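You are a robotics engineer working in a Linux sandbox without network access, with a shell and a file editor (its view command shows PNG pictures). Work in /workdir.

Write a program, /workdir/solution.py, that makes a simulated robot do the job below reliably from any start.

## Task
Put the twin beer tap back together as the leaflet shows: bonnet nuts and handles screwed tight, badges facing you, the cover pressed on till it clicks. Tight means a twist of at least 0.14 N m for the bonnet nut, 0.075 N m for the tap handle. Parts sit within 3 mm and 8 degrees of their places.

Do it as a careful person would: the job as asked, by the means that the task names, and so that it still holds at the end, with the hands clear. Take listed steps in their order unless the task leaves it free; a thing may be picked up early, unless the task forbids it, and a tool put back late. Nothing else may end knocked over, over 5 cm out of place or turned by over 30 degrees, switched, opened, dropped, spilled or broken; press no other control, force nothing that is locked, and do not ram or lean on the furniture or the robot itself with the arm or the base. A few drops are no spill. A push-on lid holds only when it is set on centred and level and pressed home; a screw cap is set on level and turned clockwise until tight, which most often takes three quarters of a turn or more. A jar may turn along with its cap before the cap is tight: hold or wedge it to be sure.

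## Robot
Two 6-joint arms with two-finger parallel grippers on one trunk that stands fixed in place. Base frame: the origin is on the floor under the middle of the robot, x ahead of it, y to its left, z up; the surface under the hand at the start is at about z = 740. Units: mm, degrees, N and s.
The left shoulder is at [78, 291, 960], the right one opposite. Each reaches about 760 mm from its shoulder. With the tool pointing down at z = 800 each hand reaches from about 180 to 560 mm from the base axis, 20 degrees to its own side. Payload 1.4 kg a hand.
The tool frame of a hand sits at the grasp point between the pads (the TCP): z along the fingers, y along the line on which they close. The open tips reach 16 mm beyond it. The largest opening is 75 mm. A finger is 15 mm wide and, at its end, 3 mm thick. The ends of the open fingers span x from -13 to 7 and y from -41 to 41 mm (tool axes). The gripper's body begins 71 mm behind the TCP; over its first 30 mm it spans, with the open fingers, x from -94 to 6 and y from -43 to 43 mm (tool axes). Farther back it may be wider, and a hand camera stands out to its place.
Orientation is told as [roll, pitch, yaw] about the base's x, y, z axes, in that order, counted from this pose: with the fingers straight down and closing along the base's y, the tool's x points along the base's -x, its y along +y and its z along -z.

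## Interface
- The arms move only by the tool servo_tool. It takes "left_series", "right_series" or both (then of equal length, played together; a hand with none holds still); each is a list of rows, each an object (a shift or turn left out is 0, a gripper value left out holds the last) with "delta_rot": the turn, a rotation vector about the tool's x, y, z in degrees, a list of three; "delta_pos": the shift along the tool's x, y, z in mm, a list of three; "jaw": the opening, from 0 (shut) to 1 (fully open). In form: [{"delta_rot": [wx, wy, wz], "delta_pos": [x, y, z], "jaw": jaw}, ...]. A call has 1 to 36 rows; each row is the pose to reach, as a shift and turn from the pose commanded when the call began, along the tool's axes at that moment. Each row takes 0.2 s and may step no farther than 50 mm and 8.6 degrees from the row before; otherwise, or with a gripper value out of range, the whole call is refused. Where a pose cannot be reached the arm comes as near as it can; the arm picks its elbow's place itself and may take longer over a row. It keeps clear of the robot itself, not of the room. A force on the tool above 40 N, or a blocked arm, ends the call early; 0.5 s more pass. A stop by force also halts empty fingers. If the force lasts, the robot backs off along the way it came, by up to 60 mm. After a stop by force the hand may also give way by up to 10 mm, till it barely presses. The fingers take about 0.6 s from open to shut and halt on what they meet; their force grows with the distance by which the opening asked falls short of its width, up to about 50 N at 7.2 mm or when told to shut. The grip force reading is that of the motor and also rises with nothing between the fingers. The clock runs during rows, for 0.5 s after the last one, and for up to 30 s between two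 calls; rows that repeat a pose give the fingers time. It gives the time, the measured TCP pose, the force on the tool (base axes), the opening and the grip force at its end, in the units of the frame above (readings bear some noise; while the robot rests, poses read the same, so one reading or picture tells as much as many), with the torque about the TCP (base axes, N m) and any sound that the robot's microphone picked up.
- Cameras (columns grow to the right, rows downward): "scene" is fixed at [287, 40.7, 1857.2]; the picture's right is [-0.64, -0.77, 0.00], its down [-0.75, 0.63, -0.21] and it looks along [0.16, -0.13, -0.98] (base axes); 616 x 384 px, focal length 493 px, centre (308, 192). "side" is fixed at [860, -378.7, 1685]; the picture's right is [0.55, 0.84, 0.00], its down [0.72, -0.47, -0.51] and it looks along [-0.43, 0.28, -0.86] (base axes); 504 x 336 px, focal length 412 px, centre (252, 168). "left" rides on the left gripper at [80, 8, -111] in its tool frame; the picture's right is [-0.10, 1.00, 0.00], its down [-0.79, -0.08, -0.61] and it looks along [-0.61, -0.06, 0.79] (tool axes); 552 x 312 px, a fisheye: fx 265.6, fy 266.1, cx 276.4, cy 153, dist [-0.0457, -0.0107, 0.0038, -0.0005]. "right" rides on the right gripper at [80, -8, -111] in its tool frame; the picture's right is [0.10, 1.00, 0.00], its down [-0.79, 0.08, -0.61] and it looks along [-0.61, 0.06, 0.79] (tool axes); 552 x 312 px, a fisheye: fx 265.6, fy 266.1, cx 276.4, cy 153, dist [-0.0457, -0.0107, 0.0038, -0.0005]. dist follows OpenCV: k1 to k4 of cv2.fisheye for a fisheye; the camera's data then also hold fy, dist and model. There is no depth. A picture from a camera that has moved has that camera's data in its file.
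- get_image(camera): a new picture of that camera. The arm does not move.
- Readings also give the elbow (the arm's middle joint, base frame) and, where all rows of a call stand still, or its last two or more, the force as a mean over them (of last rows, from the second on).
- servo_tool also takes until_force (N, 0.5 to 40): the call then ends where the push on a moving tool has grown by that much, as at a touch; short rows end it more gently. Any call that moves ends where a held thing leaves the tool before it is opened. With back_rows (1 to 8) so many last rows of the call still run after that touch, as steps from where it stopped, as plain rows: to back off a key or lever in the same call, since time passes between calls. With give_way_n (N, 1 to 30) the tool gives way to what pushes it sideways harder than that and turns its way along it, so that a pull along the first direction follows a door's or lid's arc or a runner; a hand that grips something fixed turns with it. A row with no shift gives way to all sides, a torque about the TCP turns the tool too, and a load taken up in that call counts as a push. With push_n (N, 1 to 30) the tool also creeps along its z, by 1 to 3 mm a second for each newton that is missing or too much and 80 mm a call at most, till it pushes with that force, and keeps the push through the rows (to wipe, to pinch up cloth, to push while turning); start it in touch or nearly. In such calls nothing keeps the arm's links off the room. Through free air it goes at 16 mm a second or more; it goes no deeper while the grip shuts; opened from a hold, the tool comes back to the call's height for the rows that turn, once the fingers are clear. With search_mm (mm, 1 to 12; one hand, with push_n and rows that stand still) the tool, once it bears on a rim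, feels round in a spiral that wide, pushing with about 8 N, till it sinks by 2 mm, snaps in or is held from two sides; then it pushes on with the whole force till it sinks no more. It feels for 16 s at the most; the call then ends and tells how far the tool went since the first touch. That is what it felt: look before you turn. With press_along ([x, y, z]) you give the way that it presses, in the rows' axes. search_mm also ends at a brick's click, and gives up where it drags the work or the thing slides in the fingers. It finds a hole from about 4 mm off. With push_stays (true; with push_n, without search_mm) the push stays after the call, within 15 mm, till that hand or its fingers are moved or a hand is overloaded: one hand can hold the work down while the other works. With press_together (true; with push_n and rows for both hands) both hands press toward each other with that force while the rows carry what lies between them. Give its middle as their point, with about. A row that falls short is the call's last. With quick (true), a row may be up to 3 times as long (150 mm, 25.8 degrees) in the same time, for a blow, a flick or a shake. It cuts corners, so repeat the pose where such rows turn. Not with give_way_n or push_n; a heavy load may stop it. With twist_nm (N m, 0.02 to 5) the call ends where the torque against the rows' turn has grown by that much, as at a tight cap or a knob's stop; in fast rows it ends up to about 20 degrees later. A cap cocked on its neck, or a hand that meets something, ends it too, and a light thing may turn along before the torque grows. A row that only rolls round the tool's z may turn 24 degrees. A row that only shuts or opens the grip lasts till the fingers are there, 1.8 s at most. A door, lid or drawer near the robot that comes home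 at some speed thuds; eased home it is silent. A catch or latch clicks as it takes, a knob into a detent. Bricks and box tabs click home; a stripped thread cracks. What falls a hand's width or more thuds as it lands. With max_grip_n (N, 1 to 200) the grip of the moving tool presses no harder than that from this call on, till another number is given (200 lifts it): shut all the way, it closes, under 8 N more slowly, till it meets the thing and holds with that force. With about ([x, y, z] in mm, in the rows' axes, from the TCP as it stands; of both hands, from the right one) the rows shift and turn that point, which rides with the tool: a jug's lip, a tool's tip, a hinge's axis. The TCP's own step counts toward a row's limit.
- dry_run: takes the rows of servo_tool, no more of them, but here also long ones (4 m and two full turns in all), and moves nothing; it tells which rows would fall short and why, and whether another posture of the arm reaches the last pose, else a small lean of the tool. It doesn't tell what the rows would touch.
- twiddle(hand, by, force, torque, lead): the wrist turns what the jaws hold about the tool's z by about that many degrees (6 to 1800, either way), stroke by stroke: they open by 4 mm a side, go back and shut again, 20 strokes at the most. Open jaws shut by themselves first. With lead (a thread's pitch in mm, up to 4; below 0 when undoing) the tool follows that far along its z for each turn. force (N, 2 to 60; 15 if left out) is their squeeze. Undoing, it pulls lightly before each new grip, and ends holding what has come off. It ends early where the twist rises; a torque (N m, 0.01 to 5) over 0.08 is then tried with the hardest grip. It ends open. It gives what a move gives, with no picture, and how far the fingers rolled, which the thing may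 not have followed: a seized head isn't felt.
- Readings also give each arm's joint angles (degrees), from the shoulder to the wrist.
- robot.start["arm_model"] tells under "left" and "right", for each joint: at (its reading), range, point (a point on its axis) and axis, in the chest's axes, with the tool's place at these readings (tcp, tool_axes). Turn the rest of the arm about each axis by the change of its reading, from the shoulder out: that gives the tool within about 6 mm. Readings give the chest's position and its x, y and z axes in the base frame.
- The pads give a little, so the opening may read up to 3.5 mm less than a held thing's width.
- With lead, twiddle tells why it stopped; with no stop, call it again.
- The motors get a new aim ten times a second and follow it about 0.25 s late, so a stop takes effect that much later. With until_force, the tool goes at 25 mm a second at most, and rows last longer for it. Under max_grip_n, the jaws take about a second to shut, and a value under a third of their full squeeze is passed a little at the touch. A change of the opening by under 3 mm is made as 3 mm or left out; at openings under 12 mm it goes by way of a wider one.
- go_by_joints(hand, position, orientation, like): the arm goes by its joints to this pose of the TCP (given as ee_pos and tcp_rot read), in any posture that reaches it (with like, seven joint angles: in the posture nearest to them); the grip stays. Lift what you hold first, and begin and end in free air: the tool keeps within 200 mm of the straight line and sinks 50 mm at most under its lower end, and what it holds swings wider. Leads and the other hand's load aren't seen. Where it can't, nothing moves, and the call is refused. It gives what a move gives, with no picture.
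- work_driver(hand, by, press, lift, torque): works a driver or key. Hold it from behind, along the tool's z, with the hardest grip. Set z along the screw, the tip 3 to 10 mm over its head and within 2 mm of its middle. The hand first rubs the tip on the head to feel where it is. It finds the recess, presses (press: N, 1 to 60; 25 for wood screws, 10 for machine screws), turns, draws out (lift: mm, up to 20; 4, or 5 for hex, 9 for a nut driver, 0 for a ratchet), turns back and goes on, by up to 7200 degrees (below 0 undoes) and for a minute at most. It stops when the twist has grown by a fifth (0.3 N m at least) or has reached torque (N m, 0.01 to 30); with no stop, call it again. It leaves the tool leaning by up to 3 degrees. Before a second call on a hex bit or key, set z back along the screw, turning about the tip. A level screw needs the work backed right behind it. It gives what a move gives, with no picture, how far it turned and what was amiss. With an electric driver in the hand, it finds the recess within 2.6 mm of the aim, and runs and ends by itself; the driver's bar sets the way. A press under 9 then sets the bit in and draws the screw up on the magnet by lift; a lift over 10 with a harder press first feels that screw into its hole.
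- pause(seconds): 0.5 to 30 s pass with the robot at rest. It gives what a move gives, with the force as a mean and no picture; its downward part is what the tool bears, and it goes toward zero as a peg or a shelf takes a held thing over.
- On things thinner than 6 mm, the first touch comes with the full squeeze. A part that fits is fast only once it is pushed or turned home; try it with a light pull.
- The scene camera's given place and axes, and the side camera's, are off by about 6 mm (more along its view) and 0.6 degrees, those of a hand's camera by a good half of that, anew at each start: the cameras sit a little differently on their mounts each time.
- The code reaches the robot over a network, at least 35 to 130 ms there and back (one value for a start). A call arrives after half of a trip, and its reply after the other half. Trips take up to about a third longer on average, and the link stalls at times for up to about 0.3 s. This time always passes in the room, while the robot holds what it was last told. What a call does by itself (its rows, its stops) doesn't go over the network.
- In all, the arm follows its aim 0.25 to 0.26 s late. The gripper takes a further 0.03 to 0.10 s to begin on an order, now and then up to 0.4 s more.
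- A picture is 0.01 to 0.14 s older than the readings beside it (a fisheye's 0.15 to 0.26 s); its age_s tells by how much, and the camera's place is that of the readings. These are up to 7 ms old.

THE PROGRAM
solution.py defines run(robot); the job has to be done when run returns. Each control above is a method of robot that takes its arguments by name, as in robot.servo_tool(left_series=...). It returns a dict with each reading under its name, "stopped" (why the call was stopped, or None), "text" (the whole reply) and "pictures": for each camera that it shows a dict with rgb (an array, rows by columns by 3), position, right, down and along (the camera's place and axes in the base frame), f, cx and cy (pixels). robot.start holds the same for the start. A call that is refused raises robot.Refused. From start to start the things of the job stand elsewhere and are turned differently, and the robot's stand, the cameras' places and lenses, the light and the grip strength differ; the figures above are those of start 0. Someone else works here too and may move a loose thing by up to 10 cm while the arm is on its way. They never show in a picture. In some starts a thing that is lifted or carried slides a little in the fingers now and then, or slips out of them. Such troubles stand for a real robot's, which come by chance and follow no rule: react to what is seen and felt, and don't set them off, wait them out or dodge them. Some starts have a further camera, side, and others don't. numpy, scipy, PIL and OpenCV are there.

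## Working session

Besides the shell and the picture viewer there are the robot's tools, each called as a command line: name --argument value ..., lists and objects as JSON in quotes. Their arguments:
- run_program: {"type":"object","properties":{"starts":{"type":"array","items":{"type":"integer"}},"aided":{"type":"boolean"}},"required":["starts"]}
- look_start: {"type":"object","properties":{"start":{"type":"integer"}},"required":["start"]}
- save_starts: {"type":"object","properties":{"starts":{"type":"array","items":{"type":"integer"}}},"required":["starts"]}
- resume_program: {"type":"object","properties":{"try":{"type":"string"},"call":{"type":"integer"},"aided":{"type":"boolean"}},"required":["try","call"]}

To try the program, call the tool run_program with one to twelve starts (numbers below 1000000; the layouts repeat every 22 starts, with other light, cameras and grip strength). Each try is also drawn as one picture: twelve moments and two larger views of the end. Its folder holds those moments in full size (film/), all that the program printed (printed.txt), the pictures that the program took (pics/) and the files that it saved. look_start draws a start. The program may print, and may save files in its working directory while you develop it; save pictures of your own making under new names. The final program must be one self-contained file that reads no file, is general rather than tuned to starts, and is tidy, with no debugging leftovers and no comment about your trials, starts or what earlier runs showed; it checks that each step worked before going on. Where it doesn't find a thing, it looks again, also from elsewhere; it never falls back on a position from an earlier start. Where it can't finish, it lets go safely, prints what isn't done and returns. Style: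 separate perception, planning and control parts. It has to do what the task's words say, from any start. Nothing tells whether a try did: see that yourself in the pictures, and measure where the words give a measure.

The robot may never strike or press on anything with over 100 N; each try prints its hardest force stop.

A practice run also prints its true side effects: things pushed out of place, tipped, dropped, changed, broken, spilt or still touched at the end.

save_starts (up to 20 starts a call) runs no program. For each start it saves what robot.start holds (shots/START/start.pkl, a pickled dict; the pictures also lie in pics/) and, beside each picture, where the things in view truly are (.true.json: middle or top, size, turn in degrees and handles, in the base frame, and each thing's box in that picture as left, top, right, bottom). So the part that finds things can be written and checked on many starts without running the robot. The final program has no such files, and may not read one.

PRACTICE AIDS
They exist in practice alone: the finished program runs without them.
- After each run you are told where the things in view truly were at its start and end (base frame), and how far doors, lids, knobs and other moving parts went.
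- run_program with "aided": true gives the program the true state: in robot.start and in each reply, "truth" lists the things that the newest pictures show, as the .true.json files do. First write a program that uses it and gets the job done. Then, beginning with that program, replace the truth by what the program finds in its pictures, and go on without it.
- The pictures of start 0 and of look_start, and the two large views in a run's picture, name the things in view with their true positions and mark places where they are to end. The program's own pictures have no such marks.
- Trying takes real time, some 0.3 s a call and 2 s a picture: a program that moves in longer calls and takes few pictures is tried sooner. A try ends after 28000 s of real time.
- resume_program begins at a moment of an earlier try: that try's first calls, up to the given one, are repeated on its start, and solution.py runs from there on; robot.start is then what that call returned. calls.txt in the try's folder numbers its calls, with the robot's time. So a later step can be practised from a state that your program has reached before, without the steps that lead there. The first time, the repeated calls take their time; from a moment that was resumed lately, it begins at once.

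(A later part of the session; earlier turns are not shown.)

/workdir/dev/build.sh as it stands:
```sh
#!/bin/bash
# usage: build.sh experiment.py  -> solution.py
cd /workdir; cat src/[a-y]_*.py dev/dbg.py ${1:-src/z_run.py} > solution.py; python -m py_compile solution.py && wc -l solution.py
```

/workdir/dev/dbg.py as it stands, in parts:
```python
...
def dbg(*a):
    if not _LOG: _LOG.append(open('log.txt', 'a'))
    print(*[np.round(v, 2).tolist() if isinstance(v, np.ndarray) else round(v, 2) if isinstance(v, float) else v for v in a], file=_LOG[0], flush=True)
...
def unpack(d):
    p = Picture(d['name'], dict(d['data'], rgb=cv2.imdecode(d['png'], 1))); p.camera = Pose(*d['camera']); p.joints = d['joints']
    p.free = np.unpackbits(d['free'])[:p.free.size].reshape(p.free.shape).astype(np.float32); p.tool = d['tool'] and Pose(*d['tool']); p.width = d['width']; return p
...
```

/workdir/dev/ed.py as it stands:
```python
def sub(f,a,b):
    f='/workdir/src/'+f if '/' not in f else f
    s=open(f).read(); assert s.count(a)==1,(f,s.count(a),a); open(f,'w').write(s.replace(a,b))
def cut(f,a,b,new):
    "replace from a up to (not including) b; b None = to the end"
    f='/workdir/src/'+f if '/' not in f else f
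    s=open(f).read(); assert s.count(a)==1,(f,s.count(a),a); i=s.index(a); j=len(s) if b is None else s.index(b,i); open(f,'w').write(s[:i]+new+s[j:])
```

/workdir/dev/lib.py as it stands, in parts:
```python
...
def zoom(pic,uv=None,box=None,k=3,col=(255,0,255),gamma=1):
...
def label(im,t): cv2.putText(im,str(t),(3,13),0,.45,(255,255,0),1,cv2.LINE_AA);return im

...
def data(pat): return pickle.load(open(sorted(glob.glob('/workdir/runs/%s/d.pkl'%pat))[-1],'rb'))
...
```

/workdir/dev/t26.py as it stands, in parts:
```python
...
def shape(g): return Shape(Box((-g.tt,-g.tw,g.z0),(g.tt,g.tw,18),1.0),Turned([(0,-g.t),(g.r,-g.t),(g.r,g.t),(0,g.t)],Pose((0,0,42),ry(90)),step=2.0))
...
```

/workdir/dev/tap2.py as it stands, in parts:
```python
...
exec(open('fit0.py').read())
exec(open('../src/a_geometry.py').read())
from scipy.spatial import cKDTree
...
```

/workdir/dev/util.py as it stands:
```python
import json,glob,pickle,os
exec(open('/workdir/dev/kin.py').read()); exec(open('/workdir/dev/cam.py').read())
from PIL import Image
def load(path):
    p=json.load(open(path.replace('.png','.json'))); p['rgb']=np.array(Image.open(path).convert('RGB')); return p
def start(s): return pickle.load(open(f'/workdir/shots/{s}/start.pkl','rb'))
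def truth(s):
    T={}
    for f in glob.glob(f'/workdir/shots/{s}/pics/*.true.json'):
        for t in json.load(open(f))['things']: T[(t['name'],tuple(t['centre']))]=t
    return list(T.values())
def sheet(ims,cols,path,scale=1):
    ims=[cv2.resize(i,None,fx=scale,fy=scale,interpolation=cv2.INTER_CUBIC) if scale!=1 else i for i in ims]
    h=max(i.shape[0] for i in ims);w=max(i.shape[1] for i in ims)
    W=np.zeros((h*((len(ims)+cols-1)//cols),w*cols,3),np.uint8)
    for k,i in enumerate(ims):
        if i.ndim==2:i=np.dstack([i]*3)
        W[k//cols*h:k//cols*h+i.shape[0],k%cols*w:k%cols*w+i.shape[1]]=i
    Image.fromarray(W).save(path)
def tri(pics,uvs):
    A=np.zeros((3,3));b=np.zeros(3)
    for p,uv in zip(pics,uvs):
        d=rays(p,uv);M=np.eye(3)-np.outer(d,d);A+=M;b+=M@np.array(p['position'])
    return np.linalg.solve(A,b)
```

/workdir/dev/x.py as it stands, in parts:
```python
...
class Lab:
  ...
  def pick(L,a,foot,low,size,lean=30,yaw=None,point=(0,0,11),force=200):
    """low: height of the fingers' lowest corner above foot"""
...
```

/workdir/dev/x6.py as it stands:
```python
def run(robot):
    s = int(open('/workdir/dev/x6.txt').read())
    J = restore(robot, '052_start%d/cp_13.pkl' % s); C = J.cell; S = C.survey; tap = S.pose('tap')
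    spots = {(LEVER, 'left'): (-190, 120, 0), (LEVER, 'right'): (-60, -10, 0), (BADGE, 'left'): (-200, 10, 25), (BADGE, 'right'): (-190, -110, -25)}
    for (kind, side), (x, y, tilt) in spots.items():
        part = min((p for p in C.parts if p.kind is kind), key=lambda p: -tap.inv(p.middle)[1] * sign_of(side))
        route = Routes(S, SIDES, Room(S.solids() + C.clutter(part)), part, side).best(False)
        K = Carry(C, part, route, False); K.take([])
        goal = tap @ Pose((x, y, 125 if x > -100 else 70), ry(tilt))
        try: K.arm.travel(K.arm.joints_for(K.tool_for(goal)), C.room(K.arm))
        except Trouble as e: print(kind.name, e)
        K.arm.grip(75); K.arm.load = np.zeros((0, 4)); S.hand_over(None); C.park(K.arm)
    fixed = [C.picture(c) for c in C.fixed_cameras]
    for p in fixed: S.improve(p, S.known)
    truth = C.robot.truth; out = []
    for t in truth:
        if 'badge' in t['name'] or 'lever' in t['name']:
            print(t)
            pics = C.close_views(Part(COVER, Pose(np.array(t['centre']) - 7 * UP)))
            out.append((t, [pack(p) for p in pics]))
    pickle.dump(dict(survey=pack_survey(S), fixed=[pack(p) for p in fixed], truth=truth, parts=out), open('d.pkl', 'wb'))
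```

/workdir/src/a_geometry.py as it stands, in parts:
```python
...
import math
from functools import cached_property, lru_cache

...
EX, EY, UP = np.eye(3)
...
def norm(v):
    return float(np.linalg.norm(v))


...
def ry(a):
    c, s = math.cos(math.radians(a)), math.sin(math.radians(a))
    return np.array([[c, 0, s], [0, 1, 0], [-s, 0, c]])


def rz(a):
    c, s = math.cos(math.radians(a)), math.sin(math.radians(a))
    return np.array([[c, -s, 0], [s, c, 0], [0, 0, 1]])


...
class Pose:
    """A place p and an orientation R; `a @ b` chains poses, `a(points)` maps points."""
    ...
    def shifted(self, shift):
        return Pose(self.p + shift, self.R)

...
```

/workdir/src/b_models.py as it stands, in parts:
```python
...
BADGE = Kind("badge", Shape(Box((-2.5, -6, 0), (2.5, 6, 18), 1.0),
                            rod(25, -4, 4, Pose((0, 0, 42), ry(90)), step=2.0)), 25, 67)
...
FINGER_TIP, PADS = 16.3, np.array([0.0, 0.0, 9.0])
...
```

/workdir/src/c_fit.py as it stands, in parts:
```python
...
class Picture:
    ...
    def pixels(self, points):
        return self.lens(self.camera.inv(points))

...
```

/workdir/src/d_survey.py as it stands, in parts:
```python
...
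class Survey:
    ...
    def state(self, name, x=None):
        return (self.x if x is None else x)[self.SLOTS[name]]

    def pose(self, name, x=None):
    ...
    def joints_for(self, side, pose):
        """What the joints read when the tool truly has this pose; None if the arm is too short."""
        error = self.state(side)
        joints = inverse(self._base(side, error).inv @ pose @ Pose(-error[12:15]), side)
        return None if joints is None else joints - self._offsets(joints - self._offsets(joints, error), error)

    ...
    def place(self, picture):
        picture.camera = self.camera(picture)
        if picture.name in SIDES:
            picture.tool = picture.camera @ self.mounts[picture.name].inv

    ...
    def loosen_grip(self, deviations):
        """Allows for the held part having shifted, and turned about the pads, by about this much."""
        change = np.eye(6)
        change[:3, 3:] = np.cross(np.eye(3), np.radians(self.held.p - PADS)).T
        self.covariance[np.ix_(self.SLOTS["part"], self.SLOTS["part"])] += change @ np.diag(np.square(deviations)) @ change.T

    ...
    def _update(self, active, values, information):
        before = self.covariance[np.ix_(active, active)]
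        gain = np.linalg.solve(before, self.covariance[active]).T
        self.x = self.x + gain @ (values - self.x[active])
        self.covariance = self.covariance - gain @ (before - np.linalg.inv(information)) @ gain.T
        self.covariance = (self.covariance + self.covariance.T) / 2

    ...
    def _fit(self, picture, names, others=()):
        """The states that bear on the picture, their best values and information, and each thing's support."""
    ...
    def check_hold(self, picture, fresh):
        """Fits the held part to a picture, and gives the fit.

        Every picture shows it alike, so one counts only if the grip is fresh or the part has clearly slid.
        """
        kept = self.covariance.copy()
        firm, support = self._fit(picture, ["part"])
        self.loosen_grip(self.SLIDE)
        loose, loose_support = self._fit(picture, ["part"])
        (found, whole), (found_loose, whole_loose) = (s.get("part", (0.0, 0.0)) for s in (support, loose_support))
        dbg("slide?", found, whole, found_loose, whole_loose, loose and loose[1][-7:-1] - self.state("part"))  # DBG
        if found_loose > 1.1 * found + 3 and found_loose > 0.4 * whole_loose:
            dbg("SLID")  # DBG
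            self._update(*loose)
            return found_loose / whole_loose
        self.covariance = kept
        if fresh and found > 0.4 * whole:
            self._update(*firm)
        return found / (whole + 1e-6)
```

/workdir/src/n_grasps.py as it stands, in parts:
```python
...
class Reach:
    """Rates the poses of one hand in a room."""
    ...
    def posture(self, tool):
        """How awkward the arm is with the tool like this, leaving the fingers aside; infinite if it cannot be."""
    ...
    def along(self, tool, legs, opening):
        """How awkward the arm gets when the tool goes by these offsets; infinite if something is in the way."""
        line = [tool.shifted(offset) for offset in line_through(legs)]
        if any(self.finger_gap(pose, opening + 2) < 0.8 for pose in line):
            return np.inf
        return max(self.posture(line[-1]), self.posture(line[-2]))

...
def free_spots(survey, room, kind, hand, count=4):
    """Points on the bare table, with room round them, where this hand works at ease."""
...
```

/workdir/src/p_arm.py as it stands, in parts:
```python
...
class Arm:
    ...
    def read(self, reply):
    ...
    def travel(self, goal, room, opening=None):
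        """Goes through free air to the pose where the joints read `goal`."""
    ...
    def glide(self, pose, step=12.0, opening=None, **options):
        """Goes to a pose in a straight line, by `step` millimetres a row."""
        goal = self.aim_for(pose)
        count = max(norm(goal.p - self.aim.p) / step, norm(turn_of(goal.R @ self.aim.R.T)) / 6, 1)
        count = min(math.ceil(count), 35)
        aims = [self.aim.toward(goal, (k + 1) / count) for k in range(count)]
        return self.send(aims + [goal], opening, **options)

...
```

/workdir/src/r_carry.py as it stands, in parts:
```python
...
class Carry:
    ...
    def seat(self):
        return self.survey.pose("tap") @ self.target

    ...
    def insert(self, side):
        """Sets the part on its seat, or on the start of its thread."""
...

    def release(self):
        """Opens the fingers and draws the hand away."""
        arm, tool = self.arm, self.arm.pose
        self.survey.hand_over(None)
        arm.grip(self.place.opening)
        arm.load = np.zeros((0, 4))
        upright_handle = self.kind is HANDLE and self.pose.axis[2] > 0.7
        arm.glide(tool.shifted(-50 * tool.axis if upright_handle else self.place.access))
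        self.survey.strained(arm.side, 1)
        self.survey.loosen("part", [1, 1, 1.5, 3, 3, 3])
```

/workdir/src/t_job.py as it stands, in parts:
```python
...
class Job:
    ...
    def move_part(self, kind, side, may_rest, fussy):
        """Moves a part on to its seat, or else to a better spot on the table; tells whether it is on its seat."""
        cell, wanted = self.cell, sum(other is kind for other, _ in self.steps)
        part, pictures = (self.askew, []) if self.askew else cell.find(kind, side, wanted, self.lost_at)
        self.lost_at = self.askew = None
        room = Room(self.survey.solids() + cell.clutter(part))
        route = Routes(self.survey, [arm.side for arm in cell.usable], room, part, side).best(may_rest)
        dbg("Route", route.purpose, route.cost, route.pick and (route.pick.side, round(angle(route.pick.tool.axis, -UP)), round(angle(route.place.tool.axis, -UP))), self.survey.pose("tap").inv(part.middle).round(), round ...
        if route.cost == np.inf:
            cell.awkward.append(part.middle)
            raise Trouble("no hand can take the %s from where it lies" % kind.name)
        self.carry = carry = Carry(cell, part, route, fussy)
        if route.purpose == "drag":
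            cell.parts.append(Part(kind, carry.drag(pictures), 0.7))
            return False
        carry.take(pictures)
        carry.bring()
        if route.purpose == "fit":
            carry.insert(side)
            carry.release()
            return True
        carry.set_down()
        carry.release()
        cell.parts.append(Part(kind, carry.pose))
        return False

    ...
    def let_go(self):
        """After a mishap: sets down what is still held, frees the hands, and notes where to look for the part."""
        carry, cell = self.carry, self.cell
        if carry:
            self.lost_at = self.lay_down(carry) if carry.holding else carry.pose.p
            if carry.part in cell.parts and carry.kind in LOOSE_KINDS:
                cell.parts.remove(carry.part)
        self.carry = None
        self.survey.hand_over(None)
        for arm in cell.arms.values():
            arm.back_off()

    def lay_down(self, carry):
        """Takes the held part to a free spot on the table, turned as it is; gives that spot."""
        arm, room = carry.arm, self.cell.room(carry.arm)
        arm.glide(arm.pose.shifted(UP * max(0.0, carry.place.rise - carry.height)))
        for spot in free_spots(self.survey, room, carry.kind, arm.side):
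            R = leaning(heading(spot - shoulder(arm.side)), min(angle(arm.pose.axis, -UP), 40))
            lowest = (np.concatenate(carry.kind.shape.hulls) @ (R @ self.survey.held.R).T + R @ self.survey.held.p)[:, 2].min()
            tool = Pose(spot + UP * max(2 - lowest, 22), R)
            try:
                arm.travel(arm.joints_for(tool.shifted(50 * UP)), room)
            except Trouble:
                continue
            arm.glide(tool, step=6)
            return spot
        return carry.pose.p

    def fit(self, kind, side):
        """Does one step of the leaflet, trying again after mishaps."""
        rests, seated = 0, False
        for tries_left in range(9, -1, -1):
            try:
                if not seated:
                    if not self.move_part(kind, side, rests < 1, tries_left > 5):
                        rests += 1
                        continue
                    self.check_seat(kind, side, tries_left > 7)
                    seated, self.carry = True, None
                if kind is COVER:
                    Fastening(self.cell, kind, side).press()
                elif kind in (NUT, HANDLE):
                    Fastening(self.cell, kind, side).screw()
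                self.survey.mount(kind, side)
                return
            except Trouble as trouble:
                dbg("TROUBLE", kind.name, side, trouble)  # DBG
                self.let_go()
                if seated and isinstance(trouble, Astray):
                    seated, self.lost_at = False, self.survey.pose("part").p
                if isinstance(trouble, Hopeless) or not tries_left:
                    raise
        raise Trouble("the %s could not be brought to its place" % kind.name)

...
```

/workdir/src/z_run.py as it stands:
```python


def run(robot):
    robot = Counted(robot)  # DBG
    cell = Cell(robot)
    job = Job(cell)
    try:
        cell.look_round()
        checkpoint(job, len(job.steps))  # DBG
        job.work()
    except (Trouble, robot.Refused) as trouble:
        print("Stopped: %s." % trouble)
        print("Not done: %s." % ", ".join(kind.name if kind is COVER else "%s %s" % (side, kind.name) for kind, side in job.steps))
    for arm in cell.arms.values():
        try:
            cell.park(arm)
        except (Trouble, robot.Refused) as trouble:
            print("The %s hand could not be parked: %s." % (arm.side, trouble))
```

resume_program --try "052_start10" --call 40 --aided true

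```text
start 10: the program ran to its end; ended at 152 s after 78 calls; force stops 0; side effects: none; picture: runs/053_start10/film.png
truly, at the start (base frame, mm): seat ring middle [511.0, 61.0, 749.0], turned 62.0 degrees; ball lever middle [626.0, 319.0, 788.0], turned -76.0 degrees; friction ring middle [413.0, 117.0, 744.0], turned 10.0 degrees; beer badge middle [644.0, 246.0, 783.0], turned -76.0 degrees; seat ring middle [459.0, 12.0, 746.0], turned -42.0 degrees; ball lever middle [440.0, -208.0, 788.0], turned -101.0 degrees; friction ring middle [680.0, -336.0, 744.0], turned -27.0 degrees; water badge middle [454.0, -134.0, 783.0], turned -101.0 degrees; bonnet nut middle [320.0, 362.0, 757.0], turned 176.0 degrees; tap handle middle [565.0, 324.0, 761.0], turned 149.0 degrees; bonnet nut middle [518.0, -439.0, 757.0], turned 35.0 degrees; tap handle middle [423.0, -35.0, 751.0], turned -108.0 degrees; manifold cover middle [282.0, 79.0, 747.0], turned -115.0 degrees; parts board middle [401.0, -200.0, 759.0], turned -101.0 degrees; parts board middle [587.0, 309.0, 759.0], turned -76.0 degrees
truly, at the end (base frame, mm): seat ring middle [521.0, 229.0, 749.0], turned -90.0 degrees; ball lever middle [625.0, 319.0, 788.0], turned -77.0 degrees; friction ring middle [413.0, 117.0, 744.0], turned 10.0 degrees; beer badge middle [518.0, 61.0, 749.0], turned -93.0 degrees; seat ring middle [459.0, 12.0, 746.0], turned -42.0 degrees; ball lever middle [441.0, -208.0, 788.0], turned -101.0 degrees; friction ring middle [680.0, -336.0, 744.0], turned -27.0 degrees; water badge middle [234.0, -80.0, 744.0], turned -68.0 degrees; bonnet nut middle [320.0, 362.0, 757.0], turned 176.0 degrees; tap handle middle [566.0, 327.0, 761.0], turned 69.0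 degrees; bonnet nut middle [518.0, -439.0, 757.0], turned 35.0 degrees; tap handle middle [423.0, -35.0, 751.0], turned -108.0 degrees; manifold cover middle [282.0, 79.0, 747.0], turned -115.0 degrees; parts board middle [401.0, -200.0, 759.0], turned -101.0 degrees; parts board middle [587.0, 309.0, 759.0], turned -76.0 degrees
ball lever the left hand cannot reach that far
ball lever the right hand cannot reach that far
{'name': 'ball lever', 'centre': [625.0, 319.0, 788.0], 'size': [18.0, 18.0, 72.0], 'yaw': -77.0, 'tilt': 0, 'foot_top_z': [752.0, 824.0]}
{'name': 'beer badge', 'centre': [518.0, 61.0, 749.0], 'size': [50.0, 8.0, 67.0], 'yaw': -93.0, 'tilt': 98, 'foot_top_z': [740.0, 758.0]}
{'name': 'ball lever', 'centre': [441.0, -208.0, 788.0], 'size': [18.0, 18.0, 72.0], 'yaw': -101.0, 'tilt': 0, 'foot_top_z': [752.0, 824.0]}
{'name': 'water badge', 'centre': [234.0, -80.0, 744.0], 'size': [50.0, 8.0, 67.0], 'yaw': -68.0, 'tilt': 90, 'foot_top_z': [740.0, 748.0]}
```

```bash
cd /workdir && python3 - <<'EOF'
s=open('dev/x6.py').read()
s=s.replace("goal = tap @ Pose((x, y, 125 if x > -100 else 70), ry(tilt))","goal = Pose(tap((x, y, 125 if x > -100 else 70)), ry(tilt) @ K.seat.R)")
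s=s.replace("(BADGE, 'left'): (-200, 10, 25), (BADGE, 'right'): (-190, -110, -25)","(BADGE, 'left'): (-250, 210, -25), (BADGE, 'right'): (-170, -150, 25)")
open('dev/x6.py','w').write(s)
EOF
dev/build.sh dev/x6.py
```

```text
2741 solution.py
```

resume_program --try "052_start10" --call 40 --aided true

```text
start 10: the program ran to its end; ended at 144 s after 73 calls; force stops 0; side effects: none; picture: runs/054_start10/film.png
truly, at the start (base frame, mm): seat ring middle [511.0, 61.0, 749.0], turned 62.0 degrees; ball lever middle [626.0, 319.0, 788.0], turned -76.0 degrees; friction ring middle [413.0, 117.0, 744.0], turned 10.0 degrees; beer badge middle [644.0, 246.0, 783.0], turned -76.0 degrees; seat ring middle [459.0, 12.0, 746.0], turned -42.0 degrees; ball lever middle [440.0, -208.0, 788.0], turned -101.0 degrees; friction ring middle [680.0, -336.0, 744.0], turned -27.0 degrees; water badge middle [454.0, -134.0, 783.0], turned -101.0 degrees; bonnet nut middle [320.0, 362.0, 757.0], turned 176.0 degrees; tap handle middle [565.0, 324.0, 761.0], turned 149.0 degrees; bonnet nut middle [518.0, -439.0, 757.0], turned 35.0 degrees; tap handle middle [423.0, -35.0, 751.0], turned -108.0 degrees; manifold cover middle [282.0, 79.0, 747.0], turned -115.0 degrees; parts board middle [401.0, -200.0, 759.0], turned -101.0 degrees; parts board middle [587.0, 309.0, 759.0], turned -76.0 degrees
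truly, at the end (base frame, mm): seat ring middle [511.0, 61.0, 749.0], turned 62.0 degrees; ball lever middle [399.0, 83.0, 748.0], turned -180.0 degrees; friction ring middle [413.0, 117.0, 744.0], turned 10.0 degrees; beer badge middle [163.0, 207.0, 744.0], turned 40.0 degrees; seat ring middle [459.0, 12.0, 746.0], turned -42.0 degrees; ball lever middle [440.0, -208.0, 788.0], turned -101.0 degrees; friction ring middle [680.0, -336.0, 744.0], turned -27.0 degrees; water badge middle [544.0, -55.0, 754.0], turned -18.0 degrees; bonnet nut middle [320.0, 362.0, 757.0], turned 176.0 degrees; tap handle middle [563.0, 321.0, 761.0], turned -130.0 degrees; bonnet nut middle [518.0, -439.0, 757.0], turned 35.0 degrees; tap handle middle [423.0, -35.0, 751.0], turned -108.0 degrees; manifold cover middle [282.0, 79.0, 747.0], turned -115.0 degrees; parts board middle [401.0, -200.0, 759.0], turned -101.0 degrees; leaflet middle [848.0, -14.0, 873.0], turned -83.0 degrees; parts board middle [587.0, 309.0, 759.0], turned -76.0 degrees
ball lever the right hand cannot reach that far
badge the left hand was stopped on its way
{'name': 'ball lever', 'centre': [399.0, 83.0, 748.0], 'size': [18.0, 18.0, 72.0], 'yaw': -180.0, 'tilt': 97, 'foot_top_z': [735.0, 762.0]}
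{'name': 'beer badge', 'centre': [163.0, 207.0, 744.0], 'size': [50.0, 8.0, 67.0], 'yaw': 40.0, 'tilt': 90, 'foot_top_z': [740.0, 748.0]}
{'name': 'ball lever', 'centre': [440.0, -208.0, 788.0], 'size': [18.0, 18.0, 72.0], 'yaw': -101.0, 'tilt': 0, 'foot_top_z': [752.0, 824.0]}
{'name': 'water badge', 'centre': [544.0, -55.0, 754.0], 'size': [50.0, 8.0, 67.0], 'yaw': -18.0, 'tilt': 94, 'foot_top_z': [744.0, 764.0]}
```

```bash
cd /workdir && cat > /tmp/t6.py <<'EOF'
from lib import *
ims=[]
for run in sys.argv[1:]:
    D=data(run)
    for t,pics in D['parts']:
        if t['tilt']<5: continue
        for d in pics:
            p=unpack(d);u=p.pixels(np.array(t['centre']));ims.append(label(zoom(p,None,(u[0]-60,u[1]-50,u[0]+60,u[1]+50),k=2.8,gamma=.8)[::-1,::-1].copy(),t['name']+' %d'%t['tilt']))
sheet(ims,4,'/workdir/v/a.png')
EOF
rm v/a.png; dev/py /tmp/t6.py 053_start10 054_start10
```

```text
(no output)
```

View /workdir/v/a.png

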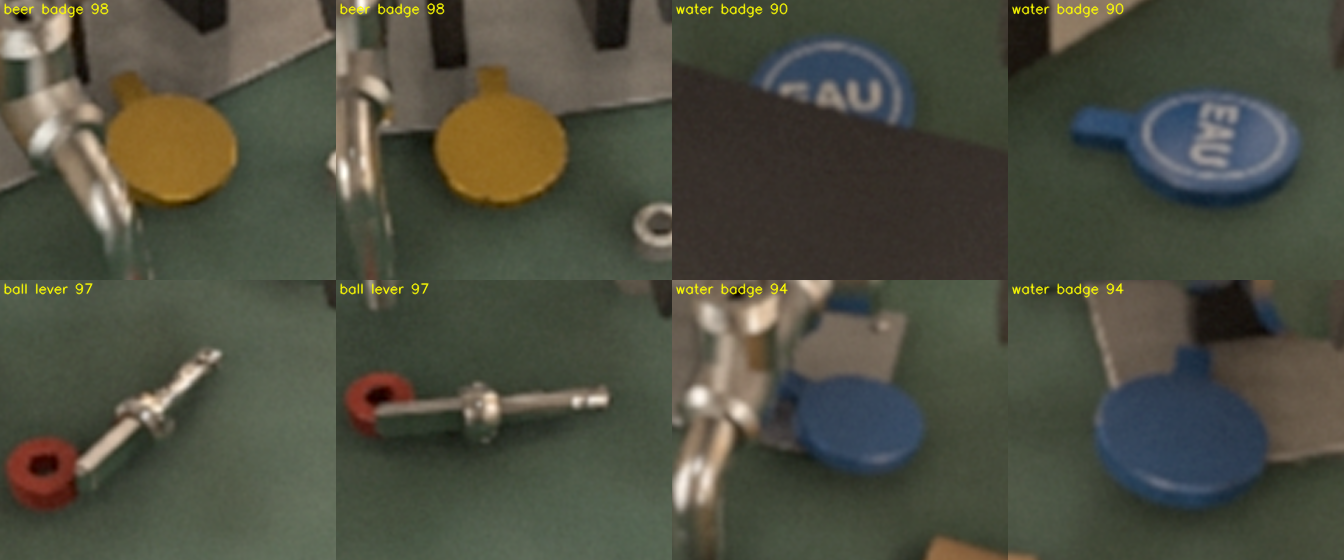

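```bash
cd /workdir
cat > /tmp/e5.py <<'EOF'
from ed import *
sub('t_job.py', '''            carry.insert(side)
            carry.release()
''', '''            try:
                carry.insert(side)
            except Trouble:
                if carry.holding:
                    raise
            carry.release()
''')
cut('t_job.py', '    def lay_down(', '    def fit(', '')
sub('t_job.py', 'self.lay_down(carry) if', 'carry.lay_down() if')
sub('r_carry.py', '''    def release(self):''', '''    def lay_down(self):
        """Takes the part to a free spot on the table, or back, in the attitude in which it was found; gives that place."""
        arm, held, room = self.arm, self.survey.held, self.cell.room(self.arm)
        if norm((self.pose.p - self.seat.p)[:2]) < 30:
            arm.glide(arm.pose.shifted(UP * max(0.0, self.place.rise - self.height)))
        reach, options = Reach(self.survey, arm.side, room), [(6.0, self.pick.tool.shifted(2 * UP))]
        for spot, turn in itertools.product(free_spots(self.survey, room, self.kind, arm.side), range(0, 360, 20)):
            R = rz(turn) @ self.pick.tool.R
            lowest = (held(np.concatenate(self.kind.shape.hulls)) @ R.T)[:, 2].min()
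            tool = Pose(spot + UP * max(2 - lowest, FINGER_TIP + 3), R)
            options.append((reach.along(tool, [45 * UP], arm.width + 12) + reach.posture(tool), tool))
        for cost, tool in sorted(options, key=first)[:8]:
            if cost < np.inf:
                with suppress(Trouble):
                    arm.travel(arm.joints_for(tool.shifted(45 * UP)), room)
                    arm.glide(tool, step=6)
                    break
            if not self.holding:
                break
        return self.pose.p

    def release(self):''')
sub('a_geometry.py', 'from functools', 'from contextlib import suppress\nfrom functools')
cut('d_survey.py', '''        kept = self.covariance.copy()''', None, '''        firm, support = self._fit(picture, ["part"])
        found, whole = support.get("part", (0.0, 1.0))
        for scale in (1, 3) if found < 0.45 * whole else (1,):
            kept = self.covariance.copy()
            self.loosen_grip(np.multiply(self.SLIDE, scale))
            loose, support = self._fit(picture, ["part"])
            found_loose, whole_loose = support.get("part", (0.0, 1.0))
            dbg("slide?", scale, found, whole, found_loose, whole_loose, loose and loose[1][-7:-1] - self.state("part"))  # DBG
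            if found_loose > 1.1 * found + 3 and found_loose > 0.47 * whole_loose:
                dbg("SLID")  # DBG
                self._update(*loose)
                return found_loose / whole_loose
            self.covariance = kept
        if fresh and found > 0.4 * whole:
            self._update(*firm)
        return found / (whole + 1e-6)
''')
EOF
dev/py /tmp/e5.py && dev/build.sh && cat > dev/sum.sh <<'EOF'
#!/bin/bash
# sum.sh run : the steps that were not plain
for d in /workdir/runs/$1_start*; do echo "== $(basename $d) $(grep CHECKPOINT $d/log.txt | tail -1 | cut -c11-70)"; grep -E "^(STEP|TROUBLE|Route|SLID|TRY edge|refind)|left the tool" $d/log.txt | sed -E 's/.*left the tool.*/DROP/; s/^TROUBLE.* (left|right) (the|no|there|a) /!\2 /; s/^TRY edge.*/e/; s/^Route //; s/^SLID/S/; s/[(),\x27]//g; s/\.0\b//g' | cut -c1-75 | awk '/^STEP/{printf "\n%s: ", substr($0,6); next}{printf "%s | ", $0}' | grep -E "!|rest|drag|inf|DROP|e \| e \| e" | cut -c1-${2:-600}; done
EOF
chmod +x dev/sum.sh
```

```text
2748 solution.py
```

run_program --starts '[1,5,18,7,12,16]' --aided true

```text
start 1: the program ran to its end; ended at 208 s after 138 calls; force stops 0; side effects: none; picture: runs/055_start1/film.png
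truly, at the start (base frame, mm): seat ring middle [370.0, -96.0, 746.0], turned 100.0 degrees; ball lever middle [509.0, 276.0, 788.0], turned -90.0 degrees; friction ring middle [570.0, 47.0, 750.0], turned -111.0 degrees; beer badge middle [509.0, 201.0, 783.0], turned -90.0 degrees; seat ring middle [390.0, -431.0, 746.0], turned -55.0 degrees; ball lever middle [448.0, -271.0, 788.0], turned -97.0 degrees; friction ring middle [481.0, -337.0, 751.0], turned 155.0 degrees; water badge middle [457.0, -197.0, 783.0], turned -97.0 degrees; bonnet nut middle [315.0, 61.0, 757.0], turned -160.0 degrees; tap handle middle [382.0, 6.0, 751.0], turned 96.0 degrees; bonnet nut middle [408.0, -184.0, 767.0], turned 87.0 degrees; tap handle middle [587.0, -322.0, 751.0], turned -73.0 degrees; manifold cover middle [241.0, 0.0, 747.0], turned 32.0 degrees; parts board middle [408.0, -266.0, 759.0], turned -97.0 degrees; parts board middle [469.0, 276.0, 759.0], turned -90.0 degrees
truly, at the end (base frame, mm): seat ring middle [370.0, -96.0, 746.0], turned 100.0 degrees; ball lever middle [509.0, 276.0, 788.0], turned -90.0 degrees; friction ring middle [570.0, 47.0, 750.0], turned -111.0 degrees; beer badge middle [509.0, 201.0, 783.0], turned -90.0 degrees; seat ring middle [390.0, -431.0, 746.0], turned -55.0 degrees; ball lever middle [448.0, -271.0, 788.0], turned -97.0 degrees; friction ring middle [481.0, -337.0, 751.0], turned 155.0 degrees; water badge middle [457.0, -197.0, 783.0], turned -97.0 degrees; bonnet nut middle [315.0, 61.0, 757.0], turned -160.0 degrees; tap handle middle [382.0, 6.0, 751.0], turned 96.0 degrees; bonnet nut middle [408.0, -184.0, 767.0], turned 87.0 degrees; tap handle middle [587.0, -322.0, 751.0], turned -73.0 degrees; manifold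 cover middle [241.0, 0.0, 747.0], turned 32.0 degrees; parts board middle [408.0, -266.0, 759.0], turned -97.0 degrees; parts board middle [469.0, 276.0, 759.0], turned -90.0 degrees
Stopped: no cover could be found.
Not done: cover, left seat ring, right seat ring, left ball lever, right ball lever, left friction ring, right friction ring, left bonnet nut, right bonnet nut, left handle, right handle, left badge, right badge.

start 5: the program ran to its end; ended at 499 s after 311 calls; force stops 0; side effects: none; picture: runs/055_start5/film.png
truly, at the start (base frame, mm): seat ring middle [346.0, -180.0, 746.0], turned -101.0 degrees; ball lever middle [575.0, 172.0, 788.0], turned -73.0 degrees; friction ring middle [643.0, 62.0, 749.0], turned -100.0 degrees; beer badge middle [597.0, 100.0, 783.0], turned -73.0 degrees; seat ring middle [524.0, -241.0, 746.0], turned -74.0 degrees; ball lever middle [403.0, -386.0, 788.0], turned -64.0 degrees; friction ring middle [636.0, -259.0, 744.0], turned -69.0 degrees; water badge middle [370.0, -318.0, 783.0], turned -64.0 degrees; bonnet nut middle [340.0, -40.0, 757.0], turned -28.0 degrees; tap handle middle [469.0, 293.0, 751.0], turned 108.0 degrees; bonnet nut middle [401.0, -495.0, 767.0], turned -153.0 degrees; tap handle middle [569.0, -233.0, 756.0], turned -78.0 degrees; manifold cover middle [423.0, -132.0, 747.0], turned 10.0 degrees; parts board middle [367.0, -403.0, 759.0], turned -64.0 degrees
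truly, at the end (base frame, mm): seat ring middle [458.0, -40.0, 839.0], turned -122.0 degrees; ball lever middle [575.0, 172.0, 788.0], turned -73.0 degrees; friction ring middle [643.0, 62.0, 749.0], turned -100.0 degrees; beer badge middle [597.0, 100.0, 783.0], turned -73.0 degrees; ball lever middle [403.0, -386.0, 788.0], turned -64.0 degrees; friction ring middle [636.0, -259.0, 744.0], turned -69.0 degrees; water badge middle [370.0, -318.0, 783.0], turned -64.0 degrees; bonnet nut middle [340.0, -40.0, 757.0], turned -28.0 degrees; tap handle middle [469.0, 293.0, 751.0], turned 108.0 degrees; bonnet nut middle [401.0, -495.0, 767.0], turned -153.0 degrees; tap handle middle [573.0, -231.0, 756.0], turned -101.0 degrees; manifold cover middle [532.0, -110.0, 843.0], turned -14.0 degrees; parts board middle [367.0, -403.0, 759.0], turned -64.0 degrees; parts board middle [536.0, 160.0, 759.0], turned -73.0 degrees
Stopped: no seat ring could be found.
Not done: right seat ring, left ball lever, right ball lever, left friction ring, right friction ring, left bonnet nut, right bonnet nut, left handle, right handle, left badge, right badge.

start 18: the program ran to its end; ended at 1874 s after 1044 calls; force stops 1, the hardest at 40 N; side effects: none; picture: runs/055_start18/film.png
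truly, at the start (base frame, mm): seat ring middle [364.0, 112.0, 746.0], turned -4.0 degrees; ball lever middle [540.0, 143.0, 788.0], turned -82.0 degrees; friction ring middle [490.0, 10.0, 750.0], turned -169.0 degrees; beer badge middle [551.0, 69.0, 783.0], turned -82.0 degrees; seat ring middle [443.0, -195.0, 746.0], turned 146.0 degrees; ball lever middle [471.0, -399.0, 788.0], turned -61.0 degrees; friction ring middle [570.0, -217.0, 750.0], turned 154.0 degrees; water badge middle [435.0, -333.0, 783.0], turned -61.0 degrees; bonnet nut middle [429.0, -128.0, 757.0], turned -6.0 degrees; tap handle middle [393.0, 341.0, 751.0], turned 108.0 degrees; bonnet nut middle [393.0, -371.0, 767.0], turned 133.0 degrees; tap handle middle [479.0, -282.0, 750.0], turned 68.0 degrees; manifold cover middle [292.0, -123.0, 747.0], turned -56.0 degrees; parts board middle [500.0, 138.0, 759.0], turned -82.0 degrees; parts board middle [436.0, -418.0, 759.0], turned -61.0 degrees
truly, at the end (base frame, mm): ball lever middle [457.0, -91.0, 855.0], turned -90.0 degrees; beer badge middle [532.0, -90.0, 861.0], turned -90.0 degrees; ball lever middle [457.0, -230.0, 855.0], turned -91.0 degrees; friction ring middle [440.0, -168.0, 744.0], turned 110.0 degrees; water badge middle [532.0, -231.0, 861.0], turned -91.0 degrees; bonnet nut middle [457.0, -90.0, 849.0], turned -14.0 degrees; tap handle middle [457.0, -91.0, 922.0], turned -126.0 degrees; bonnet nut middle [457.0, -230.0, 849.0], turned 138.0 degrees; tap handle middle [457.0, -230.0, 922.0], turned -39.0 degrees; manifold cover middle [532.0, -160.0, 843.0], turned -83.0 degrees; parts board middle [436.0, -418.0, 759.0], turned -61.0 degrees; parts board middle [500.0, 138.0, 759.0], turned -82.0 degrees

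start 7: the program ran to its end; ended at 968 s after 581 calls; force stops 0; side effects: none; picture: runs/055_start7/film.png
truly, at the start (base frame, mm): seat ring middle [303.0, 132.0, 746.0], turned 115.0 degrees; ball lever middle [523.0, 123.0, 788.0], turned -96.0 degrees; friction ring middle [716.0, 6.0, 744.0], turned 164.0 degrees; beer badge middle [514.0, 49.0, 783.0], turned -96.0 degrees; seat ring middle [325.0, -523.0, 746.0], turned -125.0 degrees; ball lever middle [537.0, -425.0, 788.0], turned -90.0 degrees; friction ring middle [618.0, -358.0, 744.0], turned 148.0 degrees; water badge middle [537.0, -350.0, 783.0], turned -90.0 degrees; bonnet nut middle [509.0, 185.0, 767.0], turned -128.0 degrees; tap handle middle [629.0, 82.0, 751.0], turned 76.0 degrees; bonnet nut middle [681.0, -534.0, 757.0], turned -133.0 degrees; tap handle middle [371.0, -435.0, 751.0], turned 30.0 degrees; manifold cover middle [454.0, -194.0, 747.0], turned 18.0 degrees; parts board middle [497.0, -425.0, 759.0], turned -90.0 degrees; parts board middle [483.0, 128.0, 759.0], turned -96.0 degrees
truly, at the end (base frame, mm): beer badge middle [514.0, 49.0, 783.0], turned -96.0 degrees; ball lever middle [508.0, -230.0, 855.0], turned -90.0 degrees; friction ring middle [508.0, -230.0, 858.0], turned 138.0 degrees; water badge middle [537.0, -350.0, 783.0], turned -90.0 degrees; bonnet nut middle [507.0, -90.0, 849.0], turned -175.0 degrees; tap handle middle [630.0, 85.0, 751.0], turned 76.0 degrees; bonnet nut middle [681.0, -534.0, 757.0], turned -133.0 degrees; tap handle middle [371.0, -435.0, 751.0], turned 30.0 degrees; manifold cover middle [582.0, -160.0, 843.0], turned 58.0 degrees; parts board middle [497.0, -425.0, 759.0], turned -90.0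 degrees; parts board middle [483.0, 128.0, 759.0], turned -96.0 degrees
Stopped: no bonnet nut could be found.
Not done: right bonnet nut, left handle, right handle, left badge, right badge.

start 12: the program ran to its end; ended at 228 s after 147 calls; force stops 0; side effects: none; picture: runs/055_start12/film.png
truly, at the start (base frame, mm): seat ring middle [691.0, 63.0, 746.0], turned -140.0 degrees; ball lever middle [495.0, 139.0, 788.0], turned -81.0 degrees; friction ring middle [413.0, -58.0, 744.0], turned -104.0 degrees; beer badge middle [506.0, 65.0, 783.0], turned -81.0 degrees; seat ring middle [428.0, -544.0, 749.0], turned -180.0 degrees; ball lever middle [526.0, -403.0, 788.0], turned -86.0 degrees; friction ring middle [398.0, -257.0, 744.0], turned 126.0 degrees; water badge middle [522.0, -329.0, 783.0], turned -86.0 degrees; bonnet nut middle [607.0, 162.0, 757.0], turned -152.0 degrees; tap handle middle [408.0, 315.0, 751.0], turned -92.0 degrees; bonnet nut middle [650.0, -355.0, 757.0], turned -103.0 degrees; tap handle middle [621.0, -471.0, 751.0], turned -168.0 degrees; manifold cover middle [292.0, -425.0, 747.0], turned 84.0 degrees; parts board middle [487.0, -406.0, 759.0], turned -86.0 degrees; parts board middle [455.0, 133.0, 759.0], turned -81.0 degrees
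truly, at the end (base frame, mm): seat ring middle [691.0, 63.0, 746.0], turned -140.0 degrees; ball lever middle [495.0, 139.0, 788.0], turned -81.0 degrees; friction ring middle [413.0, -58.0, 744.0], turned -104.0 degrees; beer badge middle [506.0, 65.0, 783.0], turned -81.0 degrees; seat ring middle [428.0, -544.0, 749.0], turned -180.0 degrees; ball lever middle [526.0, -403.0, 788.0], turned -86.0 degrees; friction ring middle [398.0, -257.0, 744.0], turned 126.0 degrees; water badge middle [522.0, -329.0, 783.0], turned -86.0 degrees; bonnet nut middle [607.0, 162.0, 757.0], turned -152.0 degrees; tap handle middle [408.0, 315.0, 751.0], turned -92.0 degrees; bonnet nut middle [650.0, -355.0, 757.0], turned -103.0 degrees; tap handle middle [621.0, -471.0, 751.0], turned -168.0 degrees; manifold cover middle [292.0, -425.0, 747.0], turned 84.0 degrees; parts board middle [455.0, 133.0, 759.0], turned -81.0 degrees; parts board middle [487.0, -406.0, 759.0], turned -86.0 degrees
Stopped: no cover could be found.
Not done: cover, left seat ring, right seat ring, left ball lever, right ball lever, left friction ring, right friction ring, left bonnet nut, right bonnet nut, left handle, right handle, left badge, right badge.

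start 16: the program ran to its end; ended at 555 s after 345 calls; force stops 0; side effects: none; picture: runs/055_start16/film.png
truly, at the start (base frame, mm): seat ring middle [485.0, 421.0, 746.0], turned -161.0 degrees; ball lever middle [481.0, 229.0, 788.0], turned -80.0 degrees; friction ring middle [330.0, -59.0, 744.0], turned -147.0 degrees; beer badge middle [494.0, 155.0, 783.0], turned -80.0 degrees; seat ring middle [700.0, -410.0, 746.0], turned 56.0 degrees; ball lever middle [593.0, -298.0, 788.0], turned -76.0 degrees; friction ring middle [314.0, -376.0, 744.0], turned 59.0 degrees; water badge middle [574.0, -226.0, 783.0], turned -76.0 degrees; bonnet nut middle [435.0, 59.0, 757.0], turned -164.0 degrees; tap handle middle [421.0, 290.0, 761.0], turned -103.0 degrees; bonnet nut middle [411.0, -266.0, 757.0], turned 52.0 degrees; tap handle middle [646.0, -394.0, 760.0], turned 176.0 degrees; manifold cover middle [276.0, 12.0, 747.0], turned 40.0 degrees; parts board middle [441.0, 222.0, 759.0], turned -80.0 degrees
truly, at the end (base frame, mm): seat ring middle [485.0, 421.0, 746.0], turned -161.0 degrees; ball lever middle [481.0, 229.0, 788.0], turned -80.0 degrees; friction ring middle [330.0, -59.0, 744.0], turned -147.0 degrees; beer badge middle [494.0, 155.0, 783.0], turned -80.0 degrees; seat ring middle [700.0, -410.0, 746.0], turned 56.0 degrees; ball lever middle [593.0, -298.0, 788.0], turned -76.0 degrees; friction ring middle [314.0, -376.0, 744.0], turned 59.0 degrees; water badge middle [574.0, -226.0, 783.0], turned -76.0 degrees; bonnet nut middle [435.0, 59.0, 757.0], turned -164.0 degrees; tap handle middle [421.0, 290.0, 761.0], turned -103.0 degrees; bonnet nut middle [411.0, -266.0, 757.0], turned 52.0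 degrees; tap handle middle [646.0, -394.0, 760.0], turned 176.0 degrees; manifold cover middle [218.0, 80.0, 747.0], turned 36.0 degrees; parts board middle [441.0, 222.0, 759.0], turned -80.0 degrees; parts board middle [554.0, -308.0, 759.0], turned -76.0 degrees
Stopped: the right hand met something.
Not done: cover, left seat ring, right seat ring, left ball lever, right ball lever, left friction ring, right friction ring, left bonnet nut, right bonnet nut, left handle, right handle, left badge, right badge.
```

```bash
cd /workdir; dev/sum.sh 055
```

```text
== 055_start1  13 call 44 real 56 cpu 15 rss 441
cover left: !no cover could be found | 
== 055_start12  13 call 40 real 52 cpu 14 rss 416
cover left: !no cover could be found | 
== 055_start16  13 call 42 real 51 cpu 15 rss 427
cover left: fit 1.84 right 40 40 [-315 140 7] 0 | !the right hand met something | fit 1.83 right 40 40 [-315 140 7] 1 | !the right hand met something | fit 1.84 right 40 40 [-315 140 7] 0 | !the right hand met something | fit 1.84 right 39 40 [-315 140 7] 1 | !the right hand met something | fit 1.84 right 40 40 [-315 140 7] 1 | !the right hand met something | fit 1.84 right 40 40 [-315 140 7] 0 | !the right hand met something | fit 1.77 right 30 30 [-314 140 7] 1 | !the right hand met something | fit 1.83 right 40 40 [-315 140 7] 1 | !the right hand met something | fit 1.85 right 39 40 [-315 1
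== 055_start18  0 call 1043 real 1199 cpu 213 rss 426
cover left: fit 0.91 right 20 20 [-239 38 7] 0 | e | e | e | S | e | e | e | 
seat ring left: fit 0.7 right 20 20 [-168 272 6] 1 | e | e | e | e | e | e | e | e | 
friction ring left: rest 4.12 left 20 20 [-43 170 10] 90 | fit 2.11 left 11 80 [-263 130 10] 91 | e | 
friction ring right: fit inf None [38 -57 10] 0 | !no hand can take the friction ring from where it lies | drag 4.71 right 17 17 [36 -63 16] 90 | fit inf None [38 -57 10] 0 | !no hand can take the friction ring from where it lies | drag 4.75 right 29 29 [36 -63 16] 90 | fit inf None [38 -57 10] 0 | !no hand can take the friction ring from where it lies | drag 6.94 right 27 27 [38 -57 10] 0 | rest 6.96 right 40 40 [40 -87 10] 0 | !the friction ring is no longer where it was | drag 1.88 right 39 39 [41 -100 12] 29 | drag 3.31 right 6 6 [46 -87 8] 21 | !the right hand cannot reach that far | fit 
bonnet nut right: fit 0.75 right 10 10 [-140 -211 28] 1 | DROP | !the bonnet nut slipped out of the fingers | fit 0.75 right 10 10 [-140 -211 28] 0 | 
handle right: rest 1.94 right 10 0 [-52 -122 10] 87 | !there is no free way for the right hand | fit 1.51 right 38 50 [-270 -430 10] 88 | e | e | 
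== 055_start5  11 call 145 real 160 cpu 32 rss 418
cover left: fit 1.76 right 40 40 [-109 -22 7] 0 | !the cover is no longer where it was | fit 0.96 right 30 30 [-152 28 7] 0 | e | e | 
seat ring left: fit 0.77 right 10 10 [-187 -69 6] 1 | e | e | e | e | 
seat ring right: rest 2.04 right 35 35 [-8 -132 6] 1 | !the fingers missed the seat ring | !no seat ring could be found | 
== 055_start7  5 call 433 real 491 cpu 85 rss 418
seat ring left: fit 0.65 right 10 10 [-280 292 6] 1 | e | e | e | e | 
seat ring right: fit 0.56 right 11 10 [-257 -362 6] 1 | !the seat ring is no longer where it was | fit 0.55 right 10 10 [-234 -455 6] 1 | e | 
friction ring left: drag 9.67 left 59 59 [134 167 4] 1 | fit 5.41 left 40 40 [67 204 4] 0 | e | e | 
friction ring right: fit 1.01 right 21 20 [36 -198 4] 1 | e | e | e | e | 
bonnet nut right: fit 1.51 right 41 40 [101 -374 18] 1 | !the right hand met something | !no bonnet nut could be found | 
```

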